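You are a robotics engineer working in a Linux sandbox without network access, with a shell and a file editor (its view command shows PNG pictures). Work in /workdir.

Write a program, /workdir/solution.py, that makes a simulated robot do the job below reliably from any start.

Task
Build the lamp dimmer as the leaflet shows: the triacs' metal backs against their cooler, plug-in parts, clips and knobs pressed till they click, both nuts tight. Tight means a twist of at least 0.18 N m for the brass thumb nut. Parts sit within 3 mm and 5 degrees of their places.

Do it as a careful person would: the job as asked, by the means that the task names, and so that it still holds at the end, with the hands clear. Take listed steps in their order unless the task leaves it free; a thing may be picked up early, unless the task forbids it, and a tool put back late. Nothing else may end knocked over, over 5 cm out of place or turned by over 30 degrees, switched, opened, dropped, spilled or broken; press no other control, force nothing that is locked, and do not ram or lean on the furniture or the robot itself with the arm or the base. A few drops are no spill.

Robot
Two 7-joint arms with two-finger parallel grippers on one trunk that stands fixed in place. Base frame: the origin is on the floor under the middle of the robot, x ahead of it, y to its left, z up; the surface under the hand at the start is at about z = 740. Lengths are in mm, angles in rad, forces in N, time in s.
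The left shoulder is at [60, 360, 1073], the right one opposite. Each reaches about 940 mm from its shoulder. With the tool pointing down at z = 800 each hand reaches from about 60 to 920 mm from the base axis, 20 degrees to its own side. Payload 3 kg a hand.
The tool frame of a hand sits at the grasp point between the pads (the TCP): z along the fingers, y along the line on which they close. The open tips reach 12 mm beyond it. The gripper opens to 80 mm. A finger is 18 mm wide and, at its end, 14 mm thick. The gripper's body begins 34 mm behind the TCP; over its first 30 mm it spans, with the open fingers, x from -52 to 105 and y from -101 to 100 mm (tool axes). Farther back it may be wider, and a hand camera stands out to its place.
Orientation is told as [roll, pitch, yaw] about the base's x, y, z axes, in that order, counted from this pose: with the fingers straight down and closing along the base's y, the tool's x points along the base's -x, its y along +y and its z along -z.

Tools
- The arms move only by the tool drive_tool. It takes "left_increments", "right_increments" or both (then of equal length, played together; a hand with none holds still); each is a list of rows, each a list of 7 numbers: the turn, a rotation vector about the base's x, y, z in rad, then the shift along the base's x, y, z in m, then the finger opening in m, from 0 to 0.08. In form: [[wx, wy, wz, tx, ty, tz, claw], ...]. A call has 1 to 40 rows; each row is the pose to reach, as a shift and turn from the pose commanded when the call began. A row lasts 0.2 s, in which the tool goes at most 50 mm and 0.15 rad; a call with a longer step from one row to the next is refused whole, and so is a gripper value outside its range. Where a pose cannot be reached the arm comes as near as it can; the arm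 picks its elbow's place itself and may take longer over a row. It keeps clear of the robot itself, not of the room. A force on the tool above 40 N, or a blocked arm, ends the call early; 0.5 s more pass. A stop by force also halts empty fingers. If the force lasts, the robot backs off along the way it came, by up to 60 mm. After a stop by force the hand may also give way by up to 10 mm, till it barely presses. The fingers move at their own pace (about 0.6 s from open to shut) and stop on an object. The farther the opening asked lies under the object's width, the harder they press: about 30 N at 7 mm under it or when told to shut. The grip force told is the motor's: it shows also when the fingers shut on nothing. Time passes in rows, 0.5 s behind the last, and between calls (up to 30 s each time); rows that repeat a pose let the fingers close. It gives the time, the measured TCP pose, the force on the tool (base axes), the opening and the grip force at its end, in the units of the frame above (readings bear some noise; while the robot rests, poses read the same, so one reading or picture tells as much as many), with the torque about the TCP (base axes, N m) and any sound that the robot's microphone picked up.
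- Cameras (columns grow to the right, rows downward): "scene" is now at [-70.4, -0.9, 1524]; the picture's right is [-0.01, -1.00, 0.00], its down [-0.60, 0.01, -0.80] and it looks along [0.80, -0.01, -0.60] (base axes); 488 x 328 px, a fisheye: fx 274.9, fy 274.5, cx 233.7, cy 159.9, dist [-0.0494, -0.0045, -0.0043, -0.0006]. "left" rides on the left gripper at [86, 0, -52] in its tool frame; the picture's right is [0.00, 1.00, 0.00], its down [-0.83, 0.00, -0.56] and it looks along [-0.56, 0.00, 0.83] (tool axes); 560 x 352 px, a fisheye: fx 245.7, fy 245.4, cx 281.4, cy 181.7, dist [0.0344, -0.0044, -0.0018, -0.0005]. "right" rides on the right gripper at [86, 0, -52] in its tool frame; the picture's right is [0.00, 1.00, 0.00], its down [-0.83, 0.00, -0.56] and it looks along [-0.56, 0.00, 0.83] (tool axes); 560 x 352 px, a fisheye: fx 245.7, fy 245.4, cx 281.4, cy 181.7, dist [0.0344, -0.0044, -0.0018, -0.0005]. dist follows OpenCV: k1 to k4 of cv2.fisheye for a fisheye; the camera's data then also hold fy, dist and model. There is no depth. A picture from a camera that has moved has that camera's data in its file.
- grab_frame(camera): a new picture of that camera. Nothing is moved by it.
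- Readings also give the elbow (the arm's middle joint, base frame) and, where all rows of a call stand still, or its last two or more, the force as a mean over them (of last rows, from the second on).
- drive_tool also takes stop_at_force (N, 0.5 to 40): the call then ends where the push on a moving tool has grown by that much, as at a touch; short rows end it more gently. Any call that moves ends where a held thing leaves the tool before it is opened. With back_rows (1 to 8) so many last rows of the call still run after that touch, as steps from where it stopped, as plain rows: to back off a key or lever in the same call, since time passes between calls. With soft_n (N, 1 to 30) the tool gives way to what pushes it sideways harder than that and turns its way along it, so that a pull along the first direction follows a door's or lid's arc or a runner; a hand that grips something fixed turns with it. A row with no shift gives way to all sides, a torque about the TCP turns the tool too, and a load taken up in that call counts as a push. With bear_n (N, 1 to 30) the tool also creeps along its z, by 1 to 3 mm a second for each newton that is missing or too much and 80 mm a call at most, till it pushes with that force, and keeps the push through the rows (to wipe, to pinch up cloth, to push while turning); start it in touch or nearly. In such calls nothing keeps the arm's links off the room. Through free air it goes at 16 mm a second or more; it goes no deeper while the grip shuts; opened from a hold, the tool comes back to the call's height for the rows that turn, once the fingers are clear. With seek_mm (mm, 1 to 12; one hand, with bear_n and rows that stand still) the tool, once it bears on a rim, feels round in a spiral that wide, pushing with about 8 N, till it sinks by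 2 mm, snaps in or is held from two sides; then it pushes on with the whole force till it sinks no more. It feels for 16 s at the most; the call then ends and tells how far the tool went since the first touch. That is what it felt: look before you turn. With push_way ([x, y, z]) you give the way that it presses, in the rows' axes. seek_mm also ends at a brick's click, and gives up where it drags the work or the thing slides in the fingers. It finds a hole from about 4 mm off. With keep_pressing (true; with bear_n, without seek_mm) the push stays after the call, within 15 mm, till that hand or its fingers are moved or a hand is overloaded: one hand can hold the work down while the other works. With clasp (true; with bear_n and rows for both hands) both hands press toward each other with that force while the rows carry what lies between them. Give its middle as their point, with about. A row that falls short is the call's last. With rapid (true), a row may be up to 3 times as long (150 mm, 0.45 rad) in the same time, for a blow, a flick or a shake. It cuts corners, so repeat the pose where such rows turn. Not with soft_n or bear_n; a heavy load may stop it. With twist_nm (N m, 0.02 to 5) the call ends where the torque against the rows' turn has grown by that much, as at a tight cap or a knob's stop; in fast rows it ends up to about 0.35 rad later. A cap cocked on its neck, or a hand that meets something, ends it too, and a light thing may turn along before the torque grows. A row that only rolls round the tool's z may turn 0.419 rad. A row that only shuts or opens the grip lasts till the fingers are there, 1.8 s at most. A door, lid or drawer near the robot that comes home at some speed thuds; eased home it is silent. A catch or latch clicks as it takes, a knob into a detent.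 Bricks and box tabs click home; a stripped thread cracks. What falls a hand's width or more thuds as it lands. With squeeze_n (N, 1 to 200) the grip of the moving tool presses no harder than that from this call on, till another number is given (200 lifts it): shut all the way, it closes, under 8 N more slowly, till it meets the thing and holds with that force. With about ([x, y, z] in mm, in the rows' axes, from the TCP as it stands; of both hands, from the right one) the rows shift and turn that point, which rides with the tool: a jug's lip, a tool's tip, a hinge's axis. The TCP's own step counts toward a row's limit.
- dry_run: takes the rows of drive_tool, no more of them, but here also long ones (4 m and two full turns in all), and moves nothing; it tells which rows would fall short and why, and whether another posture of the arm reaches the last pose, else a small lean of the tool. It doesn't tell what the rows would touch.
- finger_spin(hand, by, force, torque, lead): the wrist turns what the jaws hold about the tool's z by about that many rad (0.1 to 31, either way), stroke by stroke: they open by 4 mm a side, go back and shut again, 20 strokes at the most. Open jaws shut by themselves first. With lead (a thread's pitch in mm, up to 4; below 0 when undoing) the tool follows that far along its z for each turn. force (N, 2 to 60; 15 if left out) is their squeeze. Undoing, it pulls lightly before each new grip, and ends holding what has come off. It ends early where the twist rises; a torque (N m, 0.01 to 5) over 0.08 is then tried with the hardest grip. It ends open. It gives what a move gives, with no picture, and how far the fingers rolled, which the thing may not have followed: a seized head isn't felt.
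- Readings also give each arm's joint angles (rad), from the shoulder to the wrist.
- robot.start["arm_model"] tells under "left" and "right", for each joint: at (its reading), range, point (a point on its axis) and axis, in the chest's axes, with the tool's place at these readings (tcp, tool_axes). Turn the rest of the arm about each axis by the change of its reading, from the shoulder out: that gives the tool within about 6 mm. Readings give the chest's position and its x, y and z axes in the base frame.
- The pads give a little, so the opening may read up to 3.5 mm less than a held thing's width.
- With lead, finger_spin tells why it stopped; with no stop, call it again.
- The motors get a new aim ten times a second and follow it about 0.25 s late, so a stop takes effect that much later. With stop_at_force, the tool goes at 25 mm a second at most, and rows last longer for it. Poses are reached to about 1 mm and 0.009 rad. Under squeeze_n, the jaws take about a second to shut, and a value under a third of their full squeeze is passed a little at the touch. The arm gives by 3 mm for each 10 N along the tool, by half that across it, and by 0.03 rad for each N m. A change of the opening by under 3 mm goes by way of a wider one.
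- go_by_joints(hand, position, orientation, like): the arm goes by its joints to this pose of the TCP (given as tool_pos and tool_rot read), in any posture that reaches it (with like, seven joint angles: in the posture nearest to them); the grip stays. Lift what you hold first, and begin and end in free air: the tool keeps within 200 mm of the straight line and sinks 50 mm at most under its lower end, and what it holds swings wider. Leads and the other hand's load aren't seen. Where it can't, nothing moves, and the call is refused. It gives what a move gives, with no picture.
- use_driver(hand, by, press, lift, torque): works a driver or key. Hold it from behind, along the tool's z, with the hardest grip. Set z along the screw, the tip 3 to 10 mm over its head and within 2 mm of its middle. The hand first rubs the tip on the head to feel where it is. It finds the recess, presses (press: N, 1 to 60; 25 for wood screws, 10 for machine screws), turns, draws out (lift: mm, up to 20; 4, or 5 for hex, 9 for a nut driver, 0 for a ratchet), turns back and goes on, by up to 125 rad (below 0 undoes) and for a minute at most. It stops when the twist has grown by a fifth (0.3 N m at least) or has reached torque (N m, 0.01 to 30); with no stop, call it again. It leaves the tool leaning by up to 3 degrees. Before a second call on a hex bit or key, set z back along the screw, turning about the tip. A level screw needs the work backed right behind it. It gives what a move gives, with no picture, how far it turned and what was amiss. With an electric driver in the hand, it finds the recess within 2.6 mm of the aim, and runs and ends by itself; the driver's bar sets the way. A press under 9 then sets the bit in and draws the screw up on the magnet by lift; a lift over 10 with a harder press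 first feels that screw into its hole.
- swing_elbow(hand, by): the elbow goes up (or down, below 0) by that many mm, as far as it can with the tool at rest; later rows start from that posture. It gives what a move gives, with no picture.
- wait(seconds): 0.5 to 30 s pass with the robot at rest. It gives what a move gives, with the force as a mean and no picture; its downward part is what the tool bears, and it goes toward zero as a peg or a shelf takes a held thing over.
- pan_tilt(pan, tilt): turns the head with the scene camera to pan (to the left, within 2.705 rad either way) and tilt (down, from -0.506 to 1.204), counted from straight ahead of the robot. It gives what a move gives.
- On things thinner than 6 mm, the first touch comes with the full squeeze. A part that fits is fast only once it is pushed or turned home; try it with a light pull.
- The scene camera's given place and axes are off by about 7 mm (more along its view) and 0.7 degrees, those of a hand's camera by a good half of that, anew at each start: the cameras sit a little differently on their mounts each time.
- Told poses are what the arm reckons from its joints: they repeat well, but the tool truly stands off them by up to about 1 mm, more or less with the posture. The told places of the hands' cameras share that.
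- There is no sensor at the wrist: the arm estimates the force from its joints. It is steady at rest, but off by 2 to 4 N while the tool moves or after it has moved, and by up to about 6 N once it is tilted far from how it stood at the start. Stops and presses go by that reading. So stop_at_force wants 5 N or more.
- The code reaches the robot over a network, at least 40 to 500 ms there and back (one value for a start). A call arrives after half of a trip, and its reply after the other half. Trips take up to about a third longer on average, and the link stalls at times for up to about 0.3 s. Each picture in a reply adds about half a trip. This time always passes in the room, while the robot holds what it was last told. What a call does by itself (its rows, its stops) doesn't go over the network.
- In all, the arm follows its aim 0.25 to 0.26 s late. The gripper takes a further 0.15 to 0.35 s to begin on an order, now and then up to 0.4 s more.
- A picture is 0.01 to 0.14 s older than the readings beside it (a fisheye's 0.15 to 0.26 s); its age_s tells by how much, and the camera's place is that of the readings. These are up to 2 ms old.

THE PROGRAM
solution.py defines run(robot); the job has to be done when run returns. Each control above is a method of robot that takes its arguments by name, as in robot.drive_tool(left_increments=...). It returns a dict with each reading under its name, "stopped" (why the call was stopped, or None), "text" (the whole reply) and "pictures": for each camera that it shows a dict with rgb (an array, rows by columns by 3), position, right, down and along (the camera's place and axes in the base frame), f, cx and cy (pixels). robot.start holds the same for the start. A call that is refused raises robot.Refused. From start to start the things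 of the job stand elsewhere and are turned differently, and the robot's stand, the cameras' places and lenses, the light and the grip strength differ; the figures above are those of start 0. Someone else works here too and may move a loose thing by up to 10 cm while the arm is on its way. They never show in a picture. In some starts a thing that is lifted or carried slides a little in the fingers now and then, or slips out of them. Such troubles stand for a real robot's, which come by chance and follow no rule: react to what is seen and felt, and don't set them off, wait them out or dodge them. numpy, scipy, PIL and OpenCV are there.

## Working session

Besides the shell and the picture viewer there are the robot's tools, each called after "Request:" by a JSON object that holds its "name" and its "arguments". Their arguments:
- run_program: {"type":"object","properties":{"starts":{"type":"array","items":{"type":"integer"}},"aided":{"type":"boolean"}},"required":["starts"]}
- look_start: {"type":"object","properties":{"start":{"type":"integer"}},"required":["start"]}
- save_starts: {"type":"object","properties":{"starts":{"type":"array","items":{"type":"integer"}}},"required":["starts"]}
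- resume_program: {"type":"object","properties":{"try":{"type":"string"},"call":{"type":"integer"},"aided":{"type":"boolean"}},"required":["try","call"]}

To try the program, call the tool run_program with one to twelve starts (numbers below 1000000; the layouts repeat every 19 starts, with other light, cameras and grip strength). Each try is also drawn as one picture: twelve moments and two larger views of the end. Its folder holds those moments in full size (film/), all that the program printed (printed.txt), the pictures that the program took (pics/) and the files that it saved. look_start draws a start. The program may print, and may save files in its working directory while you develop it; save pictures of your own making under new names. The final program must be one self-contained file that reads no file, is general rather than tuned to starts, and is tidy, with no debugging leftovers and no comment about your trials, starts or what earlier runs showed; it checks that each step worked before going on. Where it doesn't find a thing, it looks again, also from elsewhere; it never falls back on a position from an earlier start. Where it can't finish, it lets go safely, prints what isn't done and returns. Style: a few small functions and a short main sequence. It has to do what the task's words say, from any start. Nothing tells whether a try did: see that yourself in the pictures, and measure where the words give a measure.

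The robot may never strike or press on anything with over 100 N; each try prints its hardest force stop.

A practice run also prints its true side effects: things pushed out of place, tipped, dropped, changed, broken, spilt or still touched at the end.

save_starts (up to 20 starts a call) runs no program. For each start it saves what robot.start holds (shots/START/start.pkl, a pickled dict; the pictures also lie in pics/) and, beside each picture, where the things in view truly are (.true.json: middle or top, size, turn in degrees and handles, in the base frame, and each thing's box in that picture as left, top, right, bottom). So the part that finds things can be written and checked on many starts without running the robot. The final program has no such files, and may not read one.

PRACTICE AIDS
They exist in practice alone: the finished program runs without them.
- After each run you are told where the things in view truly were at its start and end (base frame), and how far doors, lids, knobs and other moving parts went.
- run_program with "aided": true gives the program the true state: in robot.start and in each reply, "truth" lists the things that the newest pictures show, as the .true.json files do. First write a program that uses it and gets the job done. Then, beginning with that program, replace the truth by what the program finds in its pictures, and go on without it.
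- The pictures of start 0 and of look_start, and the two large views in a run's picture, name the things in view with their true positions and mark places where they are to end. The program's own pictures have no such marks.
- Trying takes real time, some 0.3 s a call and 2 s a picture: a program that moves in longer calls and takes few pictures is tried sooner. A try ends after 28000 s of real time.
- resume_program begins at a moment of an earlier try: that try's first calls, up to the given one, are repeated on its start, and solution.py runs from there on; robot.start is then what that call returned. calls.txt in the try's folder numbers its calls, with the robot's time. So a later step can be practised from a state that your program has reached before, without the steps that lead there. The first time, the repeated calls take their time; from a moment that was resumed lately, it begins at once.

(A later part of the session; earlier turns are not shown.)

```bash
cd /workdir && cat src/e_arm.py src/f_cell.py
```

```text
# ---------------------------------------------------------------- arms

DOWN = pose(axes=np.diag([-1., 1., -1.]))


class Arm:
    """One arm: its kinematics, its moves and its camera."""

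    def __init__(self, robot, side):
        self.robot, self.side, self.sign = robot, side, 1 if side == 'left' else -1
        model, chest = robot.start['arm_model'][side], pose(robot.start['chest position'], np.array(robot.start['chest axes']).T)
        self.zero, self.limits = np.array(model['at']), np.array(model['range'])
        self.pivots, self.axes = apply(chest, np.array(model['point'])), unit(np.array(model['axis']) @ chest[:3, :3].T)
        self.rest = chest @ pose(model['tcp'], np.array(model['tool_axes']).T)
        self.cross = np.cross(np.eye(3), self.axes[:, None])
        self.read(robot.start)
        self.aim, self.opening = self.T, self.width
        self.mount = inv(self.T) @ camera_pose(robot.start['pictures'][side])
        self.white = np.ones(3)
        self.held, self.grip = None, np.eye(4)

    def read(self, reply):
        def value(name):
            return np.array(reply[f'{self.side}_{name}'], float)
        self.reply, self.q, self.width = reply, value('joint angles'), float(value('width'))
        self.T = pose(value('tool_pos'), Rotation.from_euler('xyz', value('tool_rot')).as_matrix()) @ DOWN
        self.force = value('ft_force')
        if getattr(self, 'held', None):
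            self.held.T = self.T @ self.grip
        return reply

    def frames(self, q):
        """For rows of joint angles: the tool's poses, the joints' places and their axes."""
        angle = (q - self.zero)[..., None, None]
        steps = np.zeros(q.shape + (4, 4))
        steps[..., :3, :3] = np.eye(3) + np.sin(angle) * self.cross + (1 - np.cos(angle)) * (self.cross @ self.cross)
        steps[..., :3, 3], steps[..., 3, 3] = self.pivots - (steps[..., :3, :3] @ self.pivots[..., None])[..., 0], 1
        for k in range(1, 7):
            steps[:, k] = steps[:, k - 1] @ steps[:, k]
        turns = steps[..., :3, :3]
        return steps[:, 6] @ self.rest, (turns @ self.pivots[..., None])[..., 0] + steps[..., :3, 3], (turns @ self.axes[..., None])[..., 0]

    def solve(self, poses, near=None):
        """Joint angles for each pose, with the elbow up, and a cost that is infinite out of reach."""
        seeds = np.array([[0, .3, 0, 1.8, 0, 1.2, roll] for roll in (-2.7, -.8, 1.1)])
        q = np.tile(seeds, (len(poses), 1)) if near is None else np.array(np.broadcast_to(near, (len(poses), 7)))
        goal = np.repeat(poses, len(q) // len(poses), 0)
        low, high = self.limits[:, 0] + .12, self.limits[:, 1] - .12
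        low[3] = .7
        liked, stiff = np.array([0, 0, 0, 2, 0, 1.1, -.8]), np.array([.05, .02, 1, .02, .05, .05, .01])
        for damping in np.geomspace(.02, 2e-5, 22):
            tool, pivots, axes = self.frames(q)
            twist = np.cross(tool[:, :3, :3], goal[:, :3, :3], axis=1).sum(2) / 2
            miss = np.c_[(goal[:, :3, 3] - tool[:, :3, 3]) / 300, unit(twist) * np.radians(apart(tool, goal)[1])[:, None]]
            slopes = np.concatenate([np.cross(axes, tool[:, None, :3, 3] - pivots) / 300, axes], 2)
            over = q - np.clip(q, low + .15, high - .15)
            weight = damping * (stiff + .2 + 20 * (over != 0))
            pull = damping * (stiff * (liked - q) - 20 * over)
            step = np.linalg.solve(slopes @ slopes.swapaxes(1, 2) + weight[:, None] * np.eye(7),
                                   slopes @ miss[..., None] + pull[..., None])[..., 0]
            q = np.clip(q + step * np.minimum(1, .5 / (np.abs(step).max(1, keepdims=True) + 1e-9)), low, high)
        mm, degrees = apart(self.frames(q)[0], goal)
        cost = np.abs(q[:, 2]) + .1 * np.abs(q - self.q).sum(1) + 3 * np.abs(q - np.clip(q, low + .25, high - .25)).sum(1)
        cost = np.where((mm < 1.5) & (degrees < .5), cost, np.inf).reshape(len(poses), -1)
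        row, best = np.arange(len(poses)), cost.argmin(1)
        return q.reshape(len(poses), -1, 7)[row, best], cost[row, best]

    def links(self, q):
        """Poses of balls that cover the arm from the elbow to the wrist."""
        pivots = self.frames(q)[1]
        places = pivots[:, 3, None] + (pivots[:, 5] - pivots[:, 3])[:, None] * np.linspace(0, 1, 6)[:, None]
        return nudge(np.concatenate([places, 0 * places], 2).reshape(-1, 6))

    def body(self):
        """The hand and the arm as things."""
        return [Thing(hand(round(self.width * 2) / 2), self.T)] + [Thing(LINK, T) for T in self.links(self.q[None])]

    def room(self, q, things, limit=25., tools=None, load=True):
        """How far the hand, its load and the arm stay from the things at rows of joint angles."""
        tools = self.frames(q)[0] if tools is None else tools
        gap = np.minimum(gaps(hand(round(self.width)), tools, things, limit),
                         gaps(LINK, self.links(q), things, limit).reshape(len(q), -1).min(1))
        if self.held and load:
            gap = np.minimum(gap, gaps(self.held.shape, tools @ self.grip, things, limit))
        return gap

    def swing(self, T, q):
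        """Goes to a pose by the joints."""
        with warnings.catch_warnings():
            warnings.simplefilter('ignore')
            angles = Rotation.from_matrix((T @ DOWN)[:3, :3]).as_euler('xyz')
        try:
            reply = self.read(self.robot.go_by_joints(hand=self.side, position=T[:3, 3].tolist(),
                                                      orientation=angles.tolist(), like=q.tolist()))
        except self.robot.Refused as refusal:
            raise Trouble(f'the {self.side} arm cannot go there: {refusal}')
        self.aim = self.T if reply['stopped'] else T
        if reply['stopped']:
            raise Trouble(f'the {self.side} arm was stopped: {reply["stopped"]}')

    def move(self, *poses, opening=None, pace=35., rest=0, **options):
        """Drives the tool along straight lines through the poses; returns the reply."""
        self.opening = self.opening if opening is None else float(np.clip(opening, 0, 80))
        start, path = self.aim, [self.aim]
        for T in poses:
            last = path[-1]
            spin = Rotation.from_matrix(T[:3, :3] @ last[:3, :3].T).as_rotvec()
            count = int(max(norm(T[:3, 3] - last[:3, 3]) / pace, norm(spin) / .12)) + 1
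            path += [pose(last[:3, 3] + (T[:3, 3] - last[:3, 3]) * k, Rotation.from_rotvec(spin * k).as_matrix() @ last[:3, :3])
                     for k in np.arange(1, count + 1) / count]
        rows = [[*Rotation.from_matrix(T[:3, :3] @ start[:3, :3].T).as_rotvec().tolist(),
                 *((T[:3, 3] - start[:3, 3]) / 1000).tolist(), self.opening / 1000]
                for T in (path[1:] or path) + path[-1:] * rest]
        if len(rows) > 40:
            raise Trouble('the way is too long for one move')
        reply = self.read(self.robot.drive_tool(**{f'{self.side}_increments': rows}, **options))
        gave_way = reply['stopped'] or 'bear_n' in options or 'soft_n' in options or apart(self.T, path[-1])[0] > 8
        self.aim = self.T if gave_way else path[-1]
        return reply

    def steer(self, T, **options):
        """Goes straight to a pose and takes up what the arm falls short of it."""
        for _ in range(3):
            self.move(T @ inv(self.T) @ self.aim, pace=15, rest=1, **options)
            mm, degrees = apart(self.T, T)
            if self.reply['stopped'] or mm < .2 and degrees < .3:
                break
        return self.reply

    def look(self, hands):
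        picture = self.robot.grab_frame(camera=self.side)['pictures'][self.side]
        view = View(picture, self.T @ self.mount, hands, self.white)
        view.arm, view.tool = self, self.T
        return view


def camera_pose(picture):
    u, _, v = np.linalg.svd(np.array([picture['right'], picture['down'], picture['along']]).T)
    return pose(picture['position'], u @ v)


# ---------------------------------------------------------------- the work place

class Cell:
    """The two arms and all that is known to stand on the bench."""

    def __init__(self, robot):
        self.robot, self.arms = robot, [Arm(robot, 'left'), Arm(robot, 'right')]
        self.kit, self.fixed, self.parts, self.leaflet, self.ground, self.board = np.eye(4), [], [], [], None, None

    def set_kit(self, T):
        self.kit, self.fixed = T, [Thing(shape, T) for shape in (KIT, TABLE, WALL, *HOLDERS)]

    def things(self, *left_out):
        return [t for t in self.fixed + self.leaflet + self.parts if t not in left_out]

    def other(self, arm):
        return self.arms[1 - self.arms.index(arm)]

    def obstacles(self, arm, *left_out):
        return self.things(arm.held, *left_out) + self.other(arm).body()

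    def look(self, arm):
        return arm.look(arm.body()[:1] + self.other(arm).body())

    def home(self, arm):
        return shift(430, 350 * arm.sign, 1030) @ DOWN

    def park(self, arm):
        if apart(arm.T, self.home(arm))[0] > 10:
            self.travel(arm, self.home(arm))

    def travel(self, arm, T, q=None):
        """Takes the hand through free air to a pose, by a way that is clear."""
        if q is None:
            q, cost = (a[0] for a in arm.solve(T[None]))
            if np.isinf(cost):
                raise Trouble(f'a pose is out of reach of the {arm.side} arm')
        things = self.obstacles(arm)
        ends = arm.room(np.array([arm.q, q]), things, 18)
        for route in self.routes(arm, T, q):
            stops = [arm.q, *route, q]
            path = np.vstack([np.linspace(a, b, int(np.abs(b - a) @ [40, 40, 25, 30, 12, 12, 6]) + 2) for a, b in zip(stops, stops[1:])])
            if arm.room(path, things, 18).min() >= ends.min() - 1.5:
                for stop in route:
                    arm.swing(arm.frames(stop[None])[0][0], stop)
                return arm.swing(T, q)
        raise Trouble(f'no clear way for the {arm.side} arm')

    def routes(self, arm, T, q):
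        """Lists of stops on the way, from the straight way to wide detours."""
        yield []
        for lift, back in ((70, 0), (140, 40), (60, 120), (220, 100)):
            inward = [unit(arm.pivots[0, :2] - P[:2, 3]) * back for P in (arm.T, T)]
            raised = np.array([shift(*way, lift) @ P for way, P in zip(inward, (arm.T, T))])
            (first, last), cost = arm.solve(raised, np.array([arm.q, q]))
            home = arm.solve(self.home(arm)[None])[0][0]
            yield from ([first], [last], [first, last], [first, home, last])

    def viewpoint(self, arm, target, seen=(), left_out=(), near=125, avoid=()):
        """A pose from which the camera sees the target points well, and otherwise than the earlier views."""
        centre = target.mean(0)
        tools = VIEW_TURNS.copy()
        sight = (tools @ arm.mount)[:, :3, :3] @ VIEW_SPOTS[:, :, None]
        distance = VIEW_RANGES * near
        tools[:, :3, 3] = centre - sight[..., 0] * distance[:, None] - tools[:, :3, :3] @ arm.mount[:3, 3]
        cost = 2.5 * np.log(VIEW_RANGES) + apart(tools, arm.T)[1] / 150 + 2 * (1 - VIEW_SPOTS[:, 2]) + (1 + tools[:, 2, 2])
        for view in seen:
            cost += 4 * np.clip((sight[..., 0] @ unit(centre - view.eye)) ** 2 - .35, 0, 1)
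        eyes = np.repeat((tools @ arm.mount)[:, :3, 3], len(target), 0)
        rays = np.tile(target, (len(tools), 1)) - eyes
        hidden = cast(self.obstacles(arm, *left_out), eyes, unit(rays))[0] < norm(rays) - 2
        cost += 5 * hidden.reshape(len(tools), -1).mean(1)
        things = self.obstacles(arm) + list(avoid)
        for chunk in np.array_split(np.argsort(cost), len(cost) // 60):
            chunk = chunk[gaps(hand(round(arm.width)), tools[chunk], things, 20) >= 20]
            if len(chunk):
                q, strain = arm.solve(tools[chunk])
                total = np.where(arm.room(q, things, 20) >= 18, cost[chunk] + strain, np.inf)
                if np.isfinite(total.min()):
                    return tools[chunk[total.argmin()]], q[total.argmin()]
        raise Trouble('no place to look from')

    def look_at(self, arm, target, *details, **more):
        self.travel(arm, *self.viewpoint(arm, target, *details, **more))
        return self.look(arm)


VIEW_TURNS, VIEW_SPOTS, VIEW_RANGES = (np.array(column) for column in zip(*[
    (turn('z', yaw) @ turn('y', pitch) @ DOWN, unit(np.array([across, down, 1])), far)
    for yaw in range(0, 360, 30) for pitch in (-35, -15, 5, 25) for across in (-.5, 0, .5) for down in (-.35, .05)
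    for far in (1, 1.25, 1.55, 1.9, 2.3)]))


# ---------------------------------------------------------------- first look round

def ground_map(views, T, xs, ys, value):
    """The mean over the views of a value of the colours, on a grid in the plane z = 0 of a frame."""
    points = apply(T, np.stack([*np.meshgrid(xs, ys, indexing='ij'), np.zeros((len(xs), len(ys)))], -1))
    total, count = 0, 1e-3
    for view in views:
        pixels = view.project(points)
        total, count = total + value(view.colours(pixels)) * view.shows(pixels), count + view.shows(pixels)
    return total / count


def blueness(rgb):
    return np.clip(np.log((np.abs(rgb[..., 2]) + 8) / (np.abs(rgb[..., 0]) + 8)), -.3, .7)


def find_pale(views, T, xs, ys, yaws, outside):
    """The pose, in a plane, at which pale turns into the table's blue along an outline.

    outside(points) tells how far points lie outside of the outline."""
    blue = cv2.GaussianBlur(ground_map(views, T, xs, ys, blueness).astype(np.float32), None, 1.5)
    grid = np.stack(np.meshgrid(np.arange(-420., 421, 4), np.arange(-420., 421, 4), indexing='ij'), -1)
    best = []
    for yaw in yaws:
        far = outside(grid @ turn('z', yaw)[:2, :2])
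        rim = np.sign(far) * (np.abs(far) < 26)
        answer = cv2.filter2D(blue - blue.mean(), -1, rim.astype(np.float32), borderType=cv2.BORDER_CONSTANT)
        i, j = np.unravel_index(answer.argmax(), answer.shape)
        best.append((answer.max(), xs[i], ys[j], yaw))
    _, x, y, yaw = max(best)
    return T @ shift(x, y) @ turn('z', yaw)


def find_kit(views):
    return find_pale(views, shift(z=748), np.arange(150., 1200, 4), np.arange(-750., 750, 4), range(-114, -65, 3),
                     lambda p: (np.abs(p) - [380, 150]).max(-1))


def find_leaflet(views, kit):
    return find_pale(views, kit @ shift(z=-8), np.arange(-500., 500, 4), np.arange(156., 480, 4), range(-30, 31, 2),
                     lambda p: np.maximum(np.abs(p[..., 0]) - 210, -p[..., 1]) + 99 * (p[..., 1] > 50))


def balance(cell, arm, views):
    """Scales the camera's colours so that the mat is white."""
    points = apply(cell.kit, np.array([(x, y, 0.) for x in range(-360, 361, 15) for y in range(-135, 136, 15) if abs(x) > 130 or abs(y) > 95]))
    seen = np.vstack([view.colours(view.project(points)[None])[0][view.shows(view.project(points))] for view in views])
    light = np.argsort(seen.sum(1))[int(.5 * len(seen)):int(.9 * len(seen))]
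    arm.white = np.median(seen[light], 0)
    for view in views:
        view.rgb /= arm.white.astype(np.float32)


def centre_on_pads(arm, views):
    """Shifts the camera's mount till the pads fall on what is dark in all its pictures."""
    steps = np.array(list(itertools.product(np.arange(-15, 15.1, 1.5), repeat=3)))
    score = 0
    for view in views:
        pads = Thing(view.hands[0].shape, np.eye(4))
        camera, view.T = view.T, arm.mount
        point, _, normal, contrast = outline(view, pads, [], 80)
        view.T = camera
        pixels = view.pixels(apply(inv(arm.mount), point) - steps[:, None])
        light = View.colours(view, (pixels + 2 * normal)).mean(-1) - View.colours(view, (pixels - 2 * normal)).mean(-1)
        score = score + np.clip(light, -.3, .3) @ np.sign(contrast.mean(1))
    arm.mount = arm.mount @ shift(*steps[score.argmax()])


def calibrate(cell, views):
    """Finds the kit's pose and how the cameras sit, from the edges of the kit and of the fingers."""
    def placed(step):
        return cell.kit @ nudge(step[:6]), [arm.mount @ nudge(s) for arm, s in zip(cell.arms, step[6:].reshape(2, 6))]

    def sights(step):
        (kit, mounts), rows = placed(step), []
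        for view in views:
            camera, kit_things = view.tool @ mounts[cell.arms.index(view.arm)], [Thing(KIT, kit), Thing(TABLE, kit)]
            rows += [(view, camera, kit_things[0], kit_things[1:] + view.hands), (view, camera, view.hands[0], kit_things)]
        return rows

    for spread, reaches in (([10, 10, 1, 1e-6, 1e-6, .03] + ([1.5] * 3 + [.01] * 3) * 2, (12, 9, 6, 4)),
                            ([3, 3, 1, 1e-6, 1e-6, .01] + ([2] * 3 + [.01] * 3) * 2, (3, 3, 2, 2))):
        step, evidence = adjust(sights, spread, reaches)
        kit, (cell.arms[0].mount, cell.arms[1].mount) = placed(step)
        cell.set_kit(kit)
    for view in views:
        view.T = view.tool @ view.arm.mount
    return evidence.mean()


def sweep(cell, arm, shifted=0):
    """Pictures from above of the arm's half of the bench, with the fingers at several openings."""
    cell.park(cell.other(arm))
    views = []
    for x, y, yaw, opening in ((360, -210, 0, 80), (380, -50, 0, 80), (200, -40, 0, 55), (170, -210, 0, 55),
                               (0, -150, 0, 30), (110, -20, 75, 80)):
        eye = apply(cell.kit, np.array([[-arm.sign * (x + shifted), y + shifted, 225.]]))[0]
        tools = np.array([turn('z', -arm.sign * yaw) @ turn('y', pitch) @ DOWN for pitch in (8, 0, -8, -16, -24)])
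        tools[:, :3, 3] = eye - tools[:, :3, :3] @ arm.mount[:3, 3]
        q, cost = arm.solve(tools)
        good = np.flatnonzero(np.isfinite(cost) & (arm.room(q, cell.obstacles(arm)) > 15))
        if len(good):
            if abs(opening - arm.opening) > 1:
                arm.move(opening=opening)
            cell.travel(arm, tools[good[0]], q[good[0]])
            views.append(cell.look(arm))
    return views


def get_bearings(cell):
    """Finds the kit and calibrates the cameras; returns pictures of the whole bench."""
    start = cell.robot.start['pictures']
    first = [View(picture, camera_pose(picture), [], np.ones(3)) for picture in start.values()]
    cell.set_kit(find_kit(first))
    cell.leaflet = [Thing(LEAFLET, cell.kit @ shift(x, 180, -8)) for x in (-400, 0, 400)]
    views = []
    for arm in cell.arms:
        own = sweep(cell, arm)
        balance(cell, arm, own)
        centre_on_pads(arm, own)
        views += own
    if calibrate(cell, views) < .3:
        raise Trouble('the kit is not where the pictures seemed to show it')
    cell.leaflet, cell.ground = [Thing(LEAFLET, find_leaflet(views, cell.kit))], Ground(cell.kit)
    return views
```

```bash
cd /workdir && cat src/g_grips.py src/h_steps.py dev/exp1.py dev/hooks.py dev/record.py dev/build.py
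```

```text
# ---------------------------------------------------------------- choosing grips

def across(axis, middle, size, turned=np.eye(4), cost=0.):
    """A block of a part that the fingers can take across one of its axes."""
    T = {'x': turn('z', -90), 'y': np.eye(4), 'z': turn('x', 90)}[axis]
    return shift(*middle) @ turned @ T, np.abs(T[:3, :3].T @ size), cost


HOLDS = dict(
    board=[across('y', (0, -11, 4.6), (60, 10.3, 9))]
    + [hold for s in BOTH for hold in (across('x', (58 * s, -4, 4.6), (12.3, 27, 9)), across('y', (22 * s, 26, 7), (21, 9.2, 14)))],
    cover=[across('y', (0, 7, 88), (66, 12, 10))],
    cooler=[across('y', (0, 0, 23), (20, 24, 16)), across('x', (0, 2, 23), (19.5, 20, 16), cost=.5), across('z', (0, -10.5, 25), (90, 3, 20))]
    + [hold for s in BOTH for hold in (across('x', (42 * s, 1.5, 7), (8, 21, 14)), across('y', (40 * s, 0, 23), (12, 24, 16)),
                                       across('y', (42 * s, 1.5, 7), (8, 21, 14)), across('x', (39.6 * s, 2, 23), (12.8, 20, 16)))],
    triac=[across(axis, (0, 0, 10.5), (16, 5, 21)) for axis in 'xy'],
    clip=[across(axis, (0, 0, 20.3), (14, 5.3, 10)) for axis in 'xy'] + [across('x', (0, 0, 8), (14, 12, 14), cost=3)],
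    choke=[across('x', (0, 0, 16), (11, 21, 21)), across('y', (0, 0, 1.6), (15, 28, 3))]
    + [across('y', (0, 0, 16), (10, 25, 7), turn('x', a)) for a in range(-45, 46, 15)],
    fuse=[across(axis, (0, 0, 9), (24, 10, 18)) for axis in 'xyz'],
    capacitor=[across(axis, (0, 0, 9.5), (26, 10, 19)) for axis in 'xyz'],
    nut=[across('y', (0, 0, 10), (7, 26, 10))],
    knob=[across('y', (0, 0, 8.5), (7, 23, 17))])


@functools.lru_cache(maxsize=None)
def grips(kind):
    """The ways to hold a kind of part: the tool's poses in its frame, the widths, and how poor each hold is."""
    rows = []
    for H, (a, width, b), extra in HOLDS[kind.name]:
        face = np.stack(np.meshgrid(np.arange(.5 - a / 2, a / 2), 0, np.arange(.5 - b / 2, b / 2)), -1).reshape(-1, 3)
        flips = (0, 180) if kind.folds == 1 or H[2, 1] > .9 else (0,)
        for angle in range(0, 360, 10):
            T = H @ turn('y', angle)
            (x, _, z), weight = apply(turn('y', -angle), face).T, apply(inv(T), kind.mark[None])[0]
            for aside in np.arange(-int(x.max() / 4), int(x.max() / 4) + 1) * 4.:
                under = np.abs(x - aside) < 8.3
                for depth in (5, 7, 9, 12, 16):
                    tips = z[under].min() + depth
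                    touch = np.c_[x, z][under & (z < tips - 1) & (z > tips - 17)]
                    if len(touch) > 20 and tips < z.max() + 9:
                        lever = norm(np.r_[touch.mean(0), 0] - weight[[0, 2, 1]]) / np.sqrt(kind.shape.radius)
                        cost = extra + 4 / norm(touch.std(0)) + 40 / len(touch) + .3 * lever + abs(aside - touch[:, 0].mean()) / 12
                        rows += [(T @ shift(aside, 0, tips - 12.1) @ turn('z', flip), round(width), cost) for flip in flips]
    G, width, cost = (np.array(column) for column in zip(*rows))
    free = clearance(G[:, None] @ [shift(z=-back) for back in (0, 10)], width + 3, [Thing(kind.shape, np.eye(4))]) > .6
    return G[free], width[free], cost[free]


def clearance(paths, openings, things, limit=5.):
    """The least gap between the things and the hand along each path of tool poses."""
    gap = np.full(len(paths), float(limit))
    for opening, step in itertools.product(np.unique(openings), range(paths.shape[1])):
        rows = np.flatnonzero((openings == opening) & (gap > 0))
        if len(rows):
            gap[rows] = np.minimum(gap[rows], gaps(hand(int(opening)), paths[rows, step], things, limit))
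    return gap


def tilt(tools):
    return np.degrees(np.arccos(np.clip(-tools[..., 2, 2], -1, 1)))


def options(cell, part, T, spare, lifts, most_tilt, favoured=0):
    """The usable grips of a part at a pose: for each arm a table of costs, by the part's like turns and by grip."""
    G, width, cost = grips(part.kind)
    tools, things = (T @ part.kind.same[:, None] @ G).reshape(-1, 4, 4), cell.things(part)
    shape, width = (len(part.kind.same), len(G)), np.tile(width, len(part.kind.same))
    cost = np.where(tilt(tools) <= most_tilt, np.tile(cost, shape[0]) + (tilt(tools) / most_tilt) ** 2 * 1.5, np.inf)
    cost[apply(tools, hand(20).corners)[..., 2].min(1) < cell.kit[2, 3] - 7.5] = np.inf
    rows = np.argsort((cost.reshape(shape) - favoured).ravel() + RANDOM.random(len(cost)))[:min(np.isfinite(cost).sum(), 700)]
    paths = np.concatenate([tools[rows, None] @ [shift(z=-back) for back in (0, 15, 35, 60)],
                            [shift(z=up) for up in lifts] @ tools[rows, None]], 1)
    gap = clearance(paths, width[rows] + spare, things)
    rows, cost, tables = rows[gap > .7], (cost[rows] + 2 / np.maximum(gap, .7) - .4)[gap > .7], {}
    for arm in cell.arms:
        table = np.full(len(tools), np.inf)
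        if len(rows):
            q, strain = arm.solve(tools[rows])
            strain += arm.solve(shift(z=max(lifts)) @ tools[rows], q)[1]
            hindered = gaps(LINK, arm.links(q), things, 12).reshape(len(q), -1).min(1) < 12
            table[rows] = np.where(hindered, np.inf, cost + strain / 4)
        tables[arm] = table.reshape(shape)
    return tables


class Grip:
    """An arm, the pose of its tool in the part's frame, and the part's width there."""

    def __init__(self, arm, G, width, cost=0., seat=None):
        self.arm, self.G, self.width, self.cost, self.seat = arm, G, width, cost, seat


def second_grip(kind, first, arm, table, seat, like=None):
    """The best grip with which an arm can take the part from the first hand and seat it, or None."""
    G, width, _ = grips(kind)
    turns, rows = np.indices(table.shape).reshape(2, -1)
    tools = kind.same[turns] @ G[rows]
    cost = table.min(0)[rows] + (0 if like is None else apart(tools, like)[1] / 15)
    cost[tools[:, :3, 2] @ first.G[:3, 2] > -.1] = np.inf
    keep = np.argsort(cost)[:min(np.isfinite(cost).sum(), 150)]
    backs = np.array([shift(z=-back) for back in (0, 20, 45)])
    gap = clearance(tools[keep, None] @ backs, width[rows[keep]] + 8, [Thing(hand(int(first.width)), first.G)], 8)
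    for k in keep[gap > 1.5][np.argsort((cost[keep] + 8 / np.maximum(gap, 1))[gap > 1.5])][:8]:
        if gaps(hand(int(first.width) + 8), first.G @ backs, [Thing(hand(int(width[rows[k]])), tools[k])]).min() > 1.5:
            final = seat @ kind.same[table[:, rows[k]].argmin()] @ inv(kind.same[turns[k]])
            return Grip(arm, tools[k], width[rows[k]], cost[k] + 8 / gap[keep == k][0], final)


def meeting(cell, first, second):
    """The part's pose over the front of the mat at which both arms can hold it, with their joint angles, or None."""
    left, right = (grip.G[:3, 2] for grip in sorted((first, second), key=lambda grip: -grip.arm.sign))
    y = unit(right - left)
    x = unit(np.cross(y, -(left + right) + [.001, .002, .003]))
    upright = inv(pose(axes=np.c_[x, y, np.cross(x, y)]))
    poses = np.array([pose(apply(cell.kit, np.array([[0, -110., 215]]))[0]) @ turn('z', yaw) @ turn('x', roll) @ turn('y', pitch) @ upright
                      for yaw in (-35, 0, 35) for roll in (-20, 0, 20) for pitch in range(0, 360, 30)])
    cost, angles = np.zeros(len(poses)), []
    for grip in first, second:
        q, strain = grip.arm.solve(poses @ grip.G)
        cost += strain + grip.arm.solve(poses @ grip.G @ shift(z=-70), q)[1] + tilt(poses @ grip.G) / 45
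        angles.append(q)
    for k in np.argsort(cost)[:min(np.isfinite(cost).sum(), 25)]:
        (a, b), (qa, qb) = (first.arm, second.arm), (q[k:k + 1] for q in angles)
        things = cell.things(a.held)
        if min(a.room(qa, things + [Thing(LINK, T) for T in b.links(qb)], load=False)[0],
               b.room(qb, things + [Thing(LINK, T) for T in a.links(qa)], load=False)[0]) >= 15:
            return poses[k], qa[0], qb[0]


def plan(cell, part, seat):
    """The grip that takes a part and, if that one cannot seat it, the other hand's grip; also the costs at the seat."""
    G, width, _ = grips(part.kind)
    same = part.kind.same
    places = options(cell, part, seat, 4, (15, max(40, part.kind.high)), 35)
    picks = options(cell, part, part.T, 8, (30, 70), 55, 2 * np.isfinite(np.minimum(*places.values()).min(0)))
    plans = []
    for arm in cell.arms:
        total = picks[arm].min(0) + places[arm].min(0)
        k = total.argmin()
        turned = same[picks[arm][:, k].argmin()]
        plans.append((total[k], Grip(arm, turned @ G[k], width[k], seat=seat @ same[places[arm][:, k].argmin()] @ inv(turned)), None))
    firsts = sorted(((table[i, k], Grip(arm, same[i] @ G[k], width[k])) for arm, table in picks.items()
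                     for i, k in np.argwhere(np.isfinite(table))), key=lambda first: first[0])
    tried, least = [], min(table.min() for table in places.values()) + 3
    for cost, first in firsts:
        if cost + least + 1 > min(plan[0] for plan in plans) or len(tried) > 50:
            break
        if not any(old.arm is first.arm and np.all(np.less(apart(old.G, first.G), (6, 8))) for old in tried):
            tried.append(first)
            second = second_grip(part.kind, first, cell.other(first.arm), places[cell.other(first.arm)], seat)
            if second and cost + second.cost + 2 < min(plan[0] for plan in plans) and meeting(cell, first, second):
                plans.append((cost + second.cost + 2, first, second))
    cost, first, second = min(plans, key=lambda plan: plan[0])
    if np.isinf(cost):
        raise Trouble(f'no grip found for the {part.kind.name}')
    first.cost = cost
    return first, second, places


# ---------------------------------------------------------------- finding and taking a part

def survey(cell, views):
    """Adds the parts that are still missing, the large ones first."""
    for large in True, False:
        wanted = [kind for kind in KINDS.values() if (kind.shape.radius > 40) == large
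                  for _ in range(kind.count - sum(part.kind is kind for part in cell.parts))]
        if wanted:
            cell.parts += spot(wanted, views, cell.things(), cell.ground)


def sight_points(part):
    return apply(part.T, part.shape.skin[0][::25])


def adopt(part, seen):
    if not seen.is_there:
        raise Trouble(f'the {part.kind.name} is not where it was')
    part.T = seen.T


def study(cell, part):
    """Looks at a part from several sides till its pose is certain; returns the views."""
    arm = cell.arms[int(apply(inv(cell.kit), part.middle[None])[0, 0] > 0)]
    cell.park(cell.other(arm))
    views, target, left_out = [], sight_points(part), [part]
    while len(views) < 5:
        views.append(cell.look_at(arm, target, views, left_out, 110 + part.shape.radius / 2))
        if len(views) > 1:
            best, *rivals = discover(part, views, cell.things(part), cell.ground.prior(part.shape))
            if best.is_there and not any(rival.score > best.score - 120 for rival in rivals):
                break
    adopt(part, best)
    return views


def grasp(cell, part, grip, views=()):
    """From a pose behind the grip, closes in on the part under the camera's eye and takes hold."""
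    arm = grip.arm
    for back in 25, 0:
        views = [*views, cell.look(arm)]
        adopt(part, track(part, views[-1:], cell.things(part)))
        part.T = measure(part, views, cell.things(part), 1, 2, (2, 2))[0]
        if arm.move(part.T @ grip.G @ shift(z=-back), stop_at_force=12, rest=1)['stopped']:
            raise Trouble(f'the hand met something on its way to the {part.kind.name}')
    arm.steer(part.T @ grip.G)
    arm.move(opening=0, squeeze_n=30)
    if not -4.5 < arm.width - grip.width < 2.5:
        raise Trouble(f'the fingers did not close on the {part.kind.name} as planned')
    arm.held, arm.grip = part, inv(grip.G)


def pick(cell, part, grip, views):
    arm = grip.arm
    cell.park(cell.other(arm))
    arm.move(opening=grip.width + 8)
    cell.travel(arm, part.T @ grip.G @ shift(z=-60))
    grasp(cell, part, grip, [view for view in views if view.arm is arm])
    carry(arm, shift(z=25) @ arm.T, shift(z=70) @ arm.T, pace=15)


def carry(arm, *poses, **options):
    if arm.move(*poses, **options)['stopped']:
        raise Trouble(f'the {arm.held.kind.name} was not carried on: {arm.reply["stopped"]}')


def in_hand(cell, arm, views):
    """Measures how the part sits in the fingers."""
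    seen = track(arm.held, views, cell.things(arm.held), (2, .7, 2), (3, 7, 3), arm.T)
    adopt(arm.held, seen)
    arm.grip = inv(arm.T) @ seen.T


def release(arm, width, back=60):
    """Lets go and draws the hand back."""
    arm.held = None
    arm.move(opening=width)
    arm.move(arm.aim @ shift(z=-20), arm.aim @ shift(z=-back), pace=20)


def hand_over(cell, part, first, second, table, seat):
    """Passes the part to the other hand; returns that hand's grip."""
    giver, taker = first.arm, second.arm
    T, q_first, q_second = meeting(cell, first, second)
    taker.move(opening=second.width + 8)
    cell.travel(giver, T @ first.G, q_first)
    waiting = T @ second.G @ shift(z=-65)
    cell.travel(taker, waiting, taker.solve(waiting[None], q_second)[0][0])
    in_hand(cell, giver, [cell.look(giver), cell.look(taker)])
    second = second_grip(part.kind, Grip(giver, inv(giver.grip), first.width), taker, table, seat, second.G)
    if not second:
        raise Trouble(f'the {part.kind.name} cannot be handed over as it sits')
    taker.move(part.T @ second.G @ shift(z=-50), opening=second.width + 8, rest=1)
    grasp(cell, part, second)
    release(giver, first.width + 8, 70)
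    cell.park(giver)
    return second


# ---------------------------------------------------------------- seating a part

def register(cell, view, part):
    """Corrects a view's camera pose on the board, or on the kit while the board is not in."""
    mark, things = cell.board or cell.fixed[0], cell.things()
    others = [thing for thing in things if thing is not mark] + view.hands
    step, _ = adjust(lambda step: [(view, view.T @ nudge(step), mark, others)], [1] * 3 + [.005] * 3, (5, 3, 2, 2))
    view.T = view.T @ nudge(step)
    return view


def line_up(cell, arm, goal):
    """Brings the held part exactly to a pose, watched by both cameras."""
    for _ in range(3):
        in_hand(cell, arm, [register(cell, cell.look(each), arm.held) for each in cell.arms])
        mm, degrees = apart(arm.held.T, goal)
        arm.steer(goal @ inv(arm.grip))
        if mm < 1 and degrees < 2:
            break


def bring(cell, part, grip):
    """Carries the part to just over its seat, with the other hand's camera beside it."""
    arm, kind, watcher = grip.arm, part.kind, cell.other(grip.arm)
    cell.travel(arm, shift(z=kind.high) @ grip.seat @ inv(arm.grip))
    way = [Thing(hand(int(grip.width)), shift(z=up) @ grip.seat @ inv(arm.grip)) for up in (0, kind.high / 2)]
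    hover = shift(z=kind.entry + 5) @ grip.seat
    if kind.shape.radius < 40:
        in_hand(cell, arm, [cell.look(arm)])
        carry(arm, shift(z=5) @ hover @ inv(arm.grip), stop_at_force=10)
    watcher.move(opening=80)
    cell.travel(watcher, *cell.viewpoint(watcher, sight_points(part), [cell.look(arm)], [part], 110 + part.shape.radius / 2, way))
    if kind.shape.radius > 40:
        line_up(cell, arm, shift(z=kind.high) @ grip.seat)
        carry(arm, hover @ inv(arm.grip), stop_at_force=10)
    line_up(cell, arm, hover)
def tell(tag, arm, goal):
    r = arm.reply; d = inv(goal) @ arm.T @ arm.grip
    say('   ', tag, show(d), 'F', np.round(arm.force, 1), 'w', arm.width, 'g', r[arm.side + '_grip_force'], '|', r['stopped'], '|', [l for l in r['text'].splitlines() if 'ound' in l or 'click' in l or not ':' in l])
def exp(robot):
    import traceback
    cell = Cell(robot)
    survey(cell, get_bearings(cell))
    say([p.kind.name for p in cell.parts])
    for name in ORDER:
        kind = KINDS[name]
        for place in kind.seats:
            seat = (cell.board.T if cell.board else cell.kit @ shift(z=21.6)) @ shift(*place)
            say(name, place)
            loose = [p for p in cell.parts if p.kind is kind and p.seat is None]
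            if not loose: continue
            part = loose[0]; part.seat = place
            try:
                views = study(cell, part)
                first, second, places = plan(cell, part, seat)
                pick(cell, part, first, views)
                say('  width', first.arm.width, np.round(first.arm.force, 1))
                grip = hand_over(cell, part, first, second, places[second.arm], seat) if second else first
                arm = grip.arm
                bring(cell, part, grip); tell('hover', arm, grip.seat)
                for force in (6, 12, 20, 30) if name not in ('board', 'cover', 'nut') else (6, 8):
                    arm.move(shift(z=-4) @ grip.seat @ inv(arm.grip), stop_at_force=force, pace=3, rest=2); tell('push %d' % force, arm, grip.seat)
                    if 'click' in arm.reply['text'] or not arm.reply['stopped']: break
                arm.read(robot.wait(seconds=.5)); tell('wait', arm, grip.seat)
                if name == 'nut':
                    for k in range(3):
                        arm.read(robot.finger_spin(hand=arm.side, by=25, force=25, torque=.25, lead=1.)); arm.aim = arm.T; say(arm.reply['text'][:900]); tell('spin', arm, grip.seat)
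                        if 'twist' in arm.reply['text']: break
                release(arm, grip.width + 5)
                seen = track(part, [register(cell, cell.look(a), part) for a in cell.arms], cell.things(part))
                say('  rests', show(inv(grip.seat) @ seen.T)); part.T = seen.T
                if name == 'board': cell.board = part
            except Trouble as e:
                say('TROUBLE', e); print(name, e)
                if any(a.held for a in cell.arms): return
                for a in cell.arms: a.move(shift(z=40) @ a.T, opening=a.width + 6)
    for a in cell.arms: cell.park(a)
run = recorded(exp)


def _hook():
    g = globals(); count = [0]
    def overlay(view, things, others, s=4, size=300):
        p = things[0]; c = view.project(p.middle); r = float(min(170, p.shape.radius * 1.7 * 245 / norm(view.eye - p.middle)))
        k = size / 2 / r; M = np.array([[k, 0, size / 2 - k * c[0]], [0, k, size / 2 - k * c[1]]])
        im = (255 * np.clip(cv2.warpAffine(view.rgb, M, (size, size), flags=cv2.INTER_CUBIC) * .7, 0, 1) ** .7).astype(np.uint8)
        for t, col in zip(things, [(255, 0, 255), (0, 255, 255), (255, 255, 0)]):
            for q in outline(view, t, [o for o in list(things) + list(others) if o is not t] + view.hands, 700)[1]:
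                cv2.circle(im, tuple(np.round((M @ np.r_[q, 1]) * 16).astype(int)), 9, col, -1, cv2.LINE_AA, 4)
        return im
    def snap(name, part, views, things):
        from PIL import Image
        import os; os.makedirs('ov', exist_ok=True); count[0] += 1
        extra = [t for t in things if t.shape is BOARD and norm(t.middle - part.middle) < 130]
        ims = [overlay(v, [part] + extra, things) for v in views[-3:]]
        txt = '%d %s %s %.1f/%.2f' % (count[0], name, part.kind.name, part.colour_fit, part.edge_fit)
        cv2.putText(ims[0], txt, (3, 14), 0, .5, (255, 255, 0))
        Image.fromarray(np.hstack(ims)).save('ov/%03d_%s_%s.png' % (count[0], name, part.kind.name)); return txt
    track0, discover0, plan0 = track, discover, plan
    def track1(part, views, things, *a, **k):
        r = track0(part, views, things, *a, **k)
        say('   %s moved %.1f mm %.1f deg' % (snap('track', r, views, things), norm(r.middle - part.middle), apart(r.T, part.T)[1])); return r
    def discover1(guess, views, things, prior):
        r = discover0(guess, views, things, prior)
        if __import__('sys')._getframe(1).f_code.co_name != 'spot': say('   %s %s' % (snap('study', r[0], views, things), [round(p.score) for p in r]))
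        return r
    def plan1(cell, part, seat):
        a, b, p = plan0(cell, part, seat); e = b or a
        say('  plan %.1f %s w%d tilt %.0f' % (a.cost, a.arm.side, a.width, tilt(part.T @ a.G)) + (' -> %s w%d' % (b.arm.side, b.width) if b else '') + ' place tilt %.0f %s' % (tilt(e.seat @ e.G), e.G[:3, 3].round()))
        return a, b, p
    g.update(track=track1, discover=discover1, plan=plan1, snap=snap)
_log = open('log.txt', 'w')
def say(*a):
    print('[%d]' % len(_calls), *a, file=_log, flush=True)
_hook()


_calls = []
class Recorder:
    """development only: keeps every call and reply"""
    def __init__(self, robot):
        self.r, self.start, self.Refused, self.log = robot, robot.start, robot.Refused, _calls
    def __getattr__(self, name):
        def call(**kw):
            try:
                reply = getattr(self.r, name)(**kw)
            except self.Refused as e:
                self.log.append((name, kw, str(e))); print('REFUSED', name, e); raise
            self.log.append((name, kw, reply))
            return reply
        return call
    def save(self):
        import pickle
        pickle.dump((dict(self.start), [(n, k, r if isinstance(r, str) else dict(r)) for n, k, r in self.log]), open('record.pkl', 'wb'))
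def show(T):
    return '%s %s' % (T[:3, 3].round(1).tolist(), Rotation.from_matrix(T[:3, :3]).as_euler('xyz', degrees=True).round(1).tolist())
def recorded(main):
    def run(robot):
        import time, traceback
        r = Recorder(robot); t = time.process_time()
        try: main(r)
        except Exception: traceback.print_exc(file=__import__('sys').stdout)
        finally: r.save(); print('cpu %.0f s, calls %d' % (time.process_time() - t, len(r.log)))
    return run
import sys,glob,os
os.chdir('/workdir')
s=''.join(open(f).read() for f in sorted(glob.glob('src/*.py')))
if len(sys.argv)>1: s+=open('dev/record.py').read()+''.join(open('dev/'+f+'.py').read() for f in sys.argv[1:])
open('solution.py','w').write(s); compile(s,'solution.py','exec'); print(len(s.splitlines()),'lines')
```

```bash
cd /workdir && cat dev/lib.py && ls runs/011_start3 runs/011_start3/ov && cat dev/evalplan.py dev/evalspot.py
```

```text
import sys,os,glob,json,pickle,time
os.chdir('/workdir'); sys.path.insert(0,'/workdir/dev')
import util
from util import save,sheet
from PIL import Image
for _f in sorted(glob.glob('/workdir/src/*.py')): exec(compile(open(_f).read(),_f,'exec'),globals())
np.set_printoptions(precision=2,suppress=True,linewidth=170)
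def oldviews(d):
    import ba
    P=ba.loadrun(d); cal=pickle.load(open(d+'/cal.pkl','rb')) if os.path.exists(d+'/cal.pkl') else None
    V=[]
    for p in P:
        q=ba.fix(p,cal[p['cam']]) if cal else p
        v=View(p,pose(q['position'],util.camR(q)),[Thing(hand(round(p["w"]*2)/2),pose(p["tp"],p["tR"]))],(150,150,140)); v.name=p['name']; v.cam=p['cam']; v.tool=pose(p['tp'],p['tR']); v.w=p['w']
        v.told=pose(p['position'],util.camR(p))
        V.append(v)
    return V
def draw(view,things,others=(),s=3,crop=None,gamma=.7,res=False):
    im=(255*np.clip(view.rgb*.6,0,1)**gamma).astype(np.uint8)
    im=cv2.resize(im,None,fx=s,fy=s,interpolation=cv2.INTER_CUBIC)
    for t in things:
        pt,px,n,c=outline(view,t,[o for o in list(things)+list(others) if o is not t]+view.hands,3000)
        for p in px: cv2.circle(im,tuple(np.round(((p+.5)*s-.5)*16).astype(int)),10,(255,0,255),-1,cv2.LINE_AA,4)
    if crop is not None:
        if isinstance(crop,(int,float)):
            c=view.project(things[0].middle); crop=(c[0]-crop,c[1]-crop,c[0]+crop,c[1]+crop)
        x0,y0,x1,y1=[int(a*s) for a in crop]; im=np.pad(im,((900,900),(900,900),(0,0)))[y0+900:y1+900,x0+900:x1+900]
    return im
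def show(T): 
    return '%s rpy %s'%(T[:3,3].round(2),Rotation.from_matrix(T[:3,:3]).as_euler('xyz',degrees=True).round(2))
def fit_dims(build,p,frames,views,others,reaches=(5,4,3,3,2,2,2),spread=2.,spacing=1.5,extra=None):
    """build(**p) -> solids; frames: one pose per view (or one for all); fits all entries of p"""
    p=dict(p); keys=list(p)
    if isinstance(frames,np.ndarray) and frames.ndim==2: frames=[frames]*len(views)
    for r in reaches:
        S=build(**p); sh=[Shape([s],spacing) for s in S]; idx=[i for i,s in enumerate(S) if not s.faint]
        D=[]
        for k in keys:
            S2=build(**{**p,k:p[k]+.05}); d=[]
            for a,b in zip(S,S2):
                A=np.eye(4); A[:3]=np.linalg.lstsq(np.c_[a.corners,np.ones(len(a.corners))],b.corners,rcond=None)[0].T; d.append((A-np.eye(4))/.05)
            D.append(d)
        D=np.array(D); whole=Shape(S)
        def sights(step):
            A=np.eye(4)+np.tensordot(step,D,1)
            return [(v,v.T,Thing(sh[i],F@A[i]),[Thing(whole,F)]+others+v.hands) for v,F in zip(views,frames) for i in idx]
        st,e=adjust(sights,np.ones(len(keys))*spread,(r,))
        for k,s in zip(keys,st): p[k]+=s
    print({k:round(float(v),2) for k,v in p.items()},'ev %.2f n %d'%(e.mean(),len(e)))
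    return p
class _A: pass
def unpack(d):
    v=View(dict(rgb=d['rgb'],f=d['focal'][0],fy=d['focal'][1],cx=d['centre'][0],cy=d['centre'][1],dist=d['bend'][:-1][::-1]),d['T'],[Thing(LINK if isinstance(w,str) else hand(round(w*2)/2),T) for w,T in d['hands']],d['white'])
    v.tool=d['tool']; v.side=d['side']; return v
def collected(d):
    D=pickle.load(open(d+'/views.pkl','rb')); D['survey']=[unpack(v) for v in D['survey']]; D['close']=[(t,[unpack(v) for v in s]) for t,s in D['close']]
    D['fixed']=[Thing(s,D['kit']) for s in (KIT,TABLE,WALL,*HOLDERS)]; return D
NAMES={'dimmer board':'board','dimmer cover':'cover','triac cooler':'cooler','power triac':'triac','spring clip':'clip','ring choke':'choke','plug-in fuse':'fuse','mains capacitor':'capacitor','brass thumb nut':'nut','dimmer knob':'knob'}
RUNS=['runs/009_start2']+['runs/010_start%d'%s for s in (0,3,7,9,12,16,20,32)]
def tilt_yaw(T): return np.degrees(np.arccos(np.clip(T[2,2],-1,1))),np.degrees(np.arctan2(T[1,0],T[0,0]))
runs/011_start3:
calls.txt
film
film.png
log.txt
ov
pics
printed.txt
record.pkl
solution.py

runs/011_start3/ov:
001_study_board.png
002_track_board.png
003_track_board.png
004_track_board.png
005_track_board.png
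006_track_board.png
007_study_triac.png
008_track_triac.png
009_track_triac.png
010_track_triac.png
011_track_triac.png
012_track_triac.png
013_track_triac.png
014_track_triac.png
015_study_triac.png
016_track_triac.png
017_track_triac.png
018_track_triac.png
019_track_triac.png
020_track_triac.png
021_track_triac.png
022_track_triac.png
023_study_cooler.png
024_track_cooler.png
025_track_cooler.png
026_track_cooler.png
027_track_cooler.png
028_track_cooler.png
029_track_cooler.png
030_study_clip.png
031_track_clip.png
032_track_clip.png
033_track_clip.png
034_track_clip.png
035_track_clip.png
036_track_clip.png
037_track_clip.png
038_study_clip.png
039_track_clip.png
040_track_clip.png
041_track_clip.png
exec(open('/workdir/dev/lib.py').read())
class R: pass
for r in RUNS[int(sys.argv[1]):int(sys.argv[2])]:
    D=collected(r); rob=R(); rob.start=pickle.load(open(r+'/record.pkl','rb'))[0]; cell=Cell(rob); cell.set_kit(D['kit']); cell.ground=Ground(cell.kit)
    cell.leaflet=[Thing(LEAFLET,find_leaflet(D['survey'],cell.kit))]
    if not os.path.exists(r+'/parts.pkl'):
        for names in (('board','cover','cooler'),('triac','clip','choke','fuse','capacitor','nut','knob')):
            cell.parts+=spot([KINDS[n] for n in names for _ in range(KINDS[n].count)],D['survey'],cell.things(),cell.ground)
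        for p in cell.parts:
            for t,V in D['close']:
                if len(V)>1 and norm(p.middle-t['centre'])<12: p.T=discover(p,V,cell.things(p),cell.ground.prior(p.shape))[0].T
        pickle.dump([(p.kind.name,p.T) for p in cell.parts],open(r+'/parts.pkl','wb'))
    cell.parts=[Part(KINDS[n],T) for n,T in pickle.load(open(r+'/parts.pkl','rb'))]
    print(r,len(cell.parts))
    for n in ORDER:
        for p,s in zip([p for p in cell.parts if p.kind.name==n],KINDS[n].seats):
            seat=cell.kit@shift(z=21.6)@shift(*s); t=time.time()
            try:
                a,b,pl=plan(cell,p,seat); e=b or a
                txt='%.1f %s w%d tilt %.0f'%(a.cost,a.arm.side[0],a.width,tilt(p.T@a.G))+(' -> %s w%d'%(b.arm.side[0],b.width) if b else '')+' place tilt %.0f %s'%(tilt(e.seat@e.G),e.G[:3,3].round())
            except Trouble as e: txt='FAIL'
            print('  %-9s tilt %3.0f %s %.1fs'%(n,tilt_yaw(p.T)[0],txt,time.time()-t),flush=True); p.T=seat
exec(open('/workdir/dev/lib.py').read())
L=pickle.load(open('labels.pkl','rb')); ims=[]
for r in RUNS[:int(sys.argv[1]) if sys.argv[1:] else 99]:
    D=collected(r); G=Ground(D['kit']); V=D['survey']; t0=time.time()
    lf=find_leaflet(V,D['kit']); things=D['fixed']+[Thing(LEAFLET,lf)]; found=[]
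    for names in (('board','cover','cooler'),('triac','clip','choke','fuse','capacitor','nut','knob')):
        found+=spot([KINDS[n] for n in names for _ in range(KINDS[n].count)],V,things+found,G)
    o=[]
    for p in found:
        d,t=min(((norm(p.middle-t['centre']),t) for t in D['truth'] if NAMES.get(t['name'])==p.kind.name),key=lambda x:x[0])
        bad=d>4 or abs(tilt_yaw(p.T)[0]-t['tilt'])>12
        o.append('%s %.1f/%.2f%s'%(p.kind.name[:3],p.colour_fit,p.edge_fit,' !!%.0fmm %.0fdeg %s'%(d,tilt_yaw(p.T)[0]-t['tilt'],apply(inv(D['kit']),p.middle[None])[0].round()) if bad else ''))
        if bad:
            for v in best_views(V,p.mark,things,2): ims.append(cv2.resize(draw(v,[p],s=4,crop=float(min(170,p.shape.radius*2*245/norm(v.eye-p.middle)))),(200,200),interpolation=cv2.INTER_AREA))
    print(r[5:],len(found),'%.0fs'%(time.time()-t0),', '.join(o if len(sys.argv)>2 else [x for x in o if '!!' in x]),flush=True)
if ims: save('/tmp/s.png',sheet(ims[:48],8))
```

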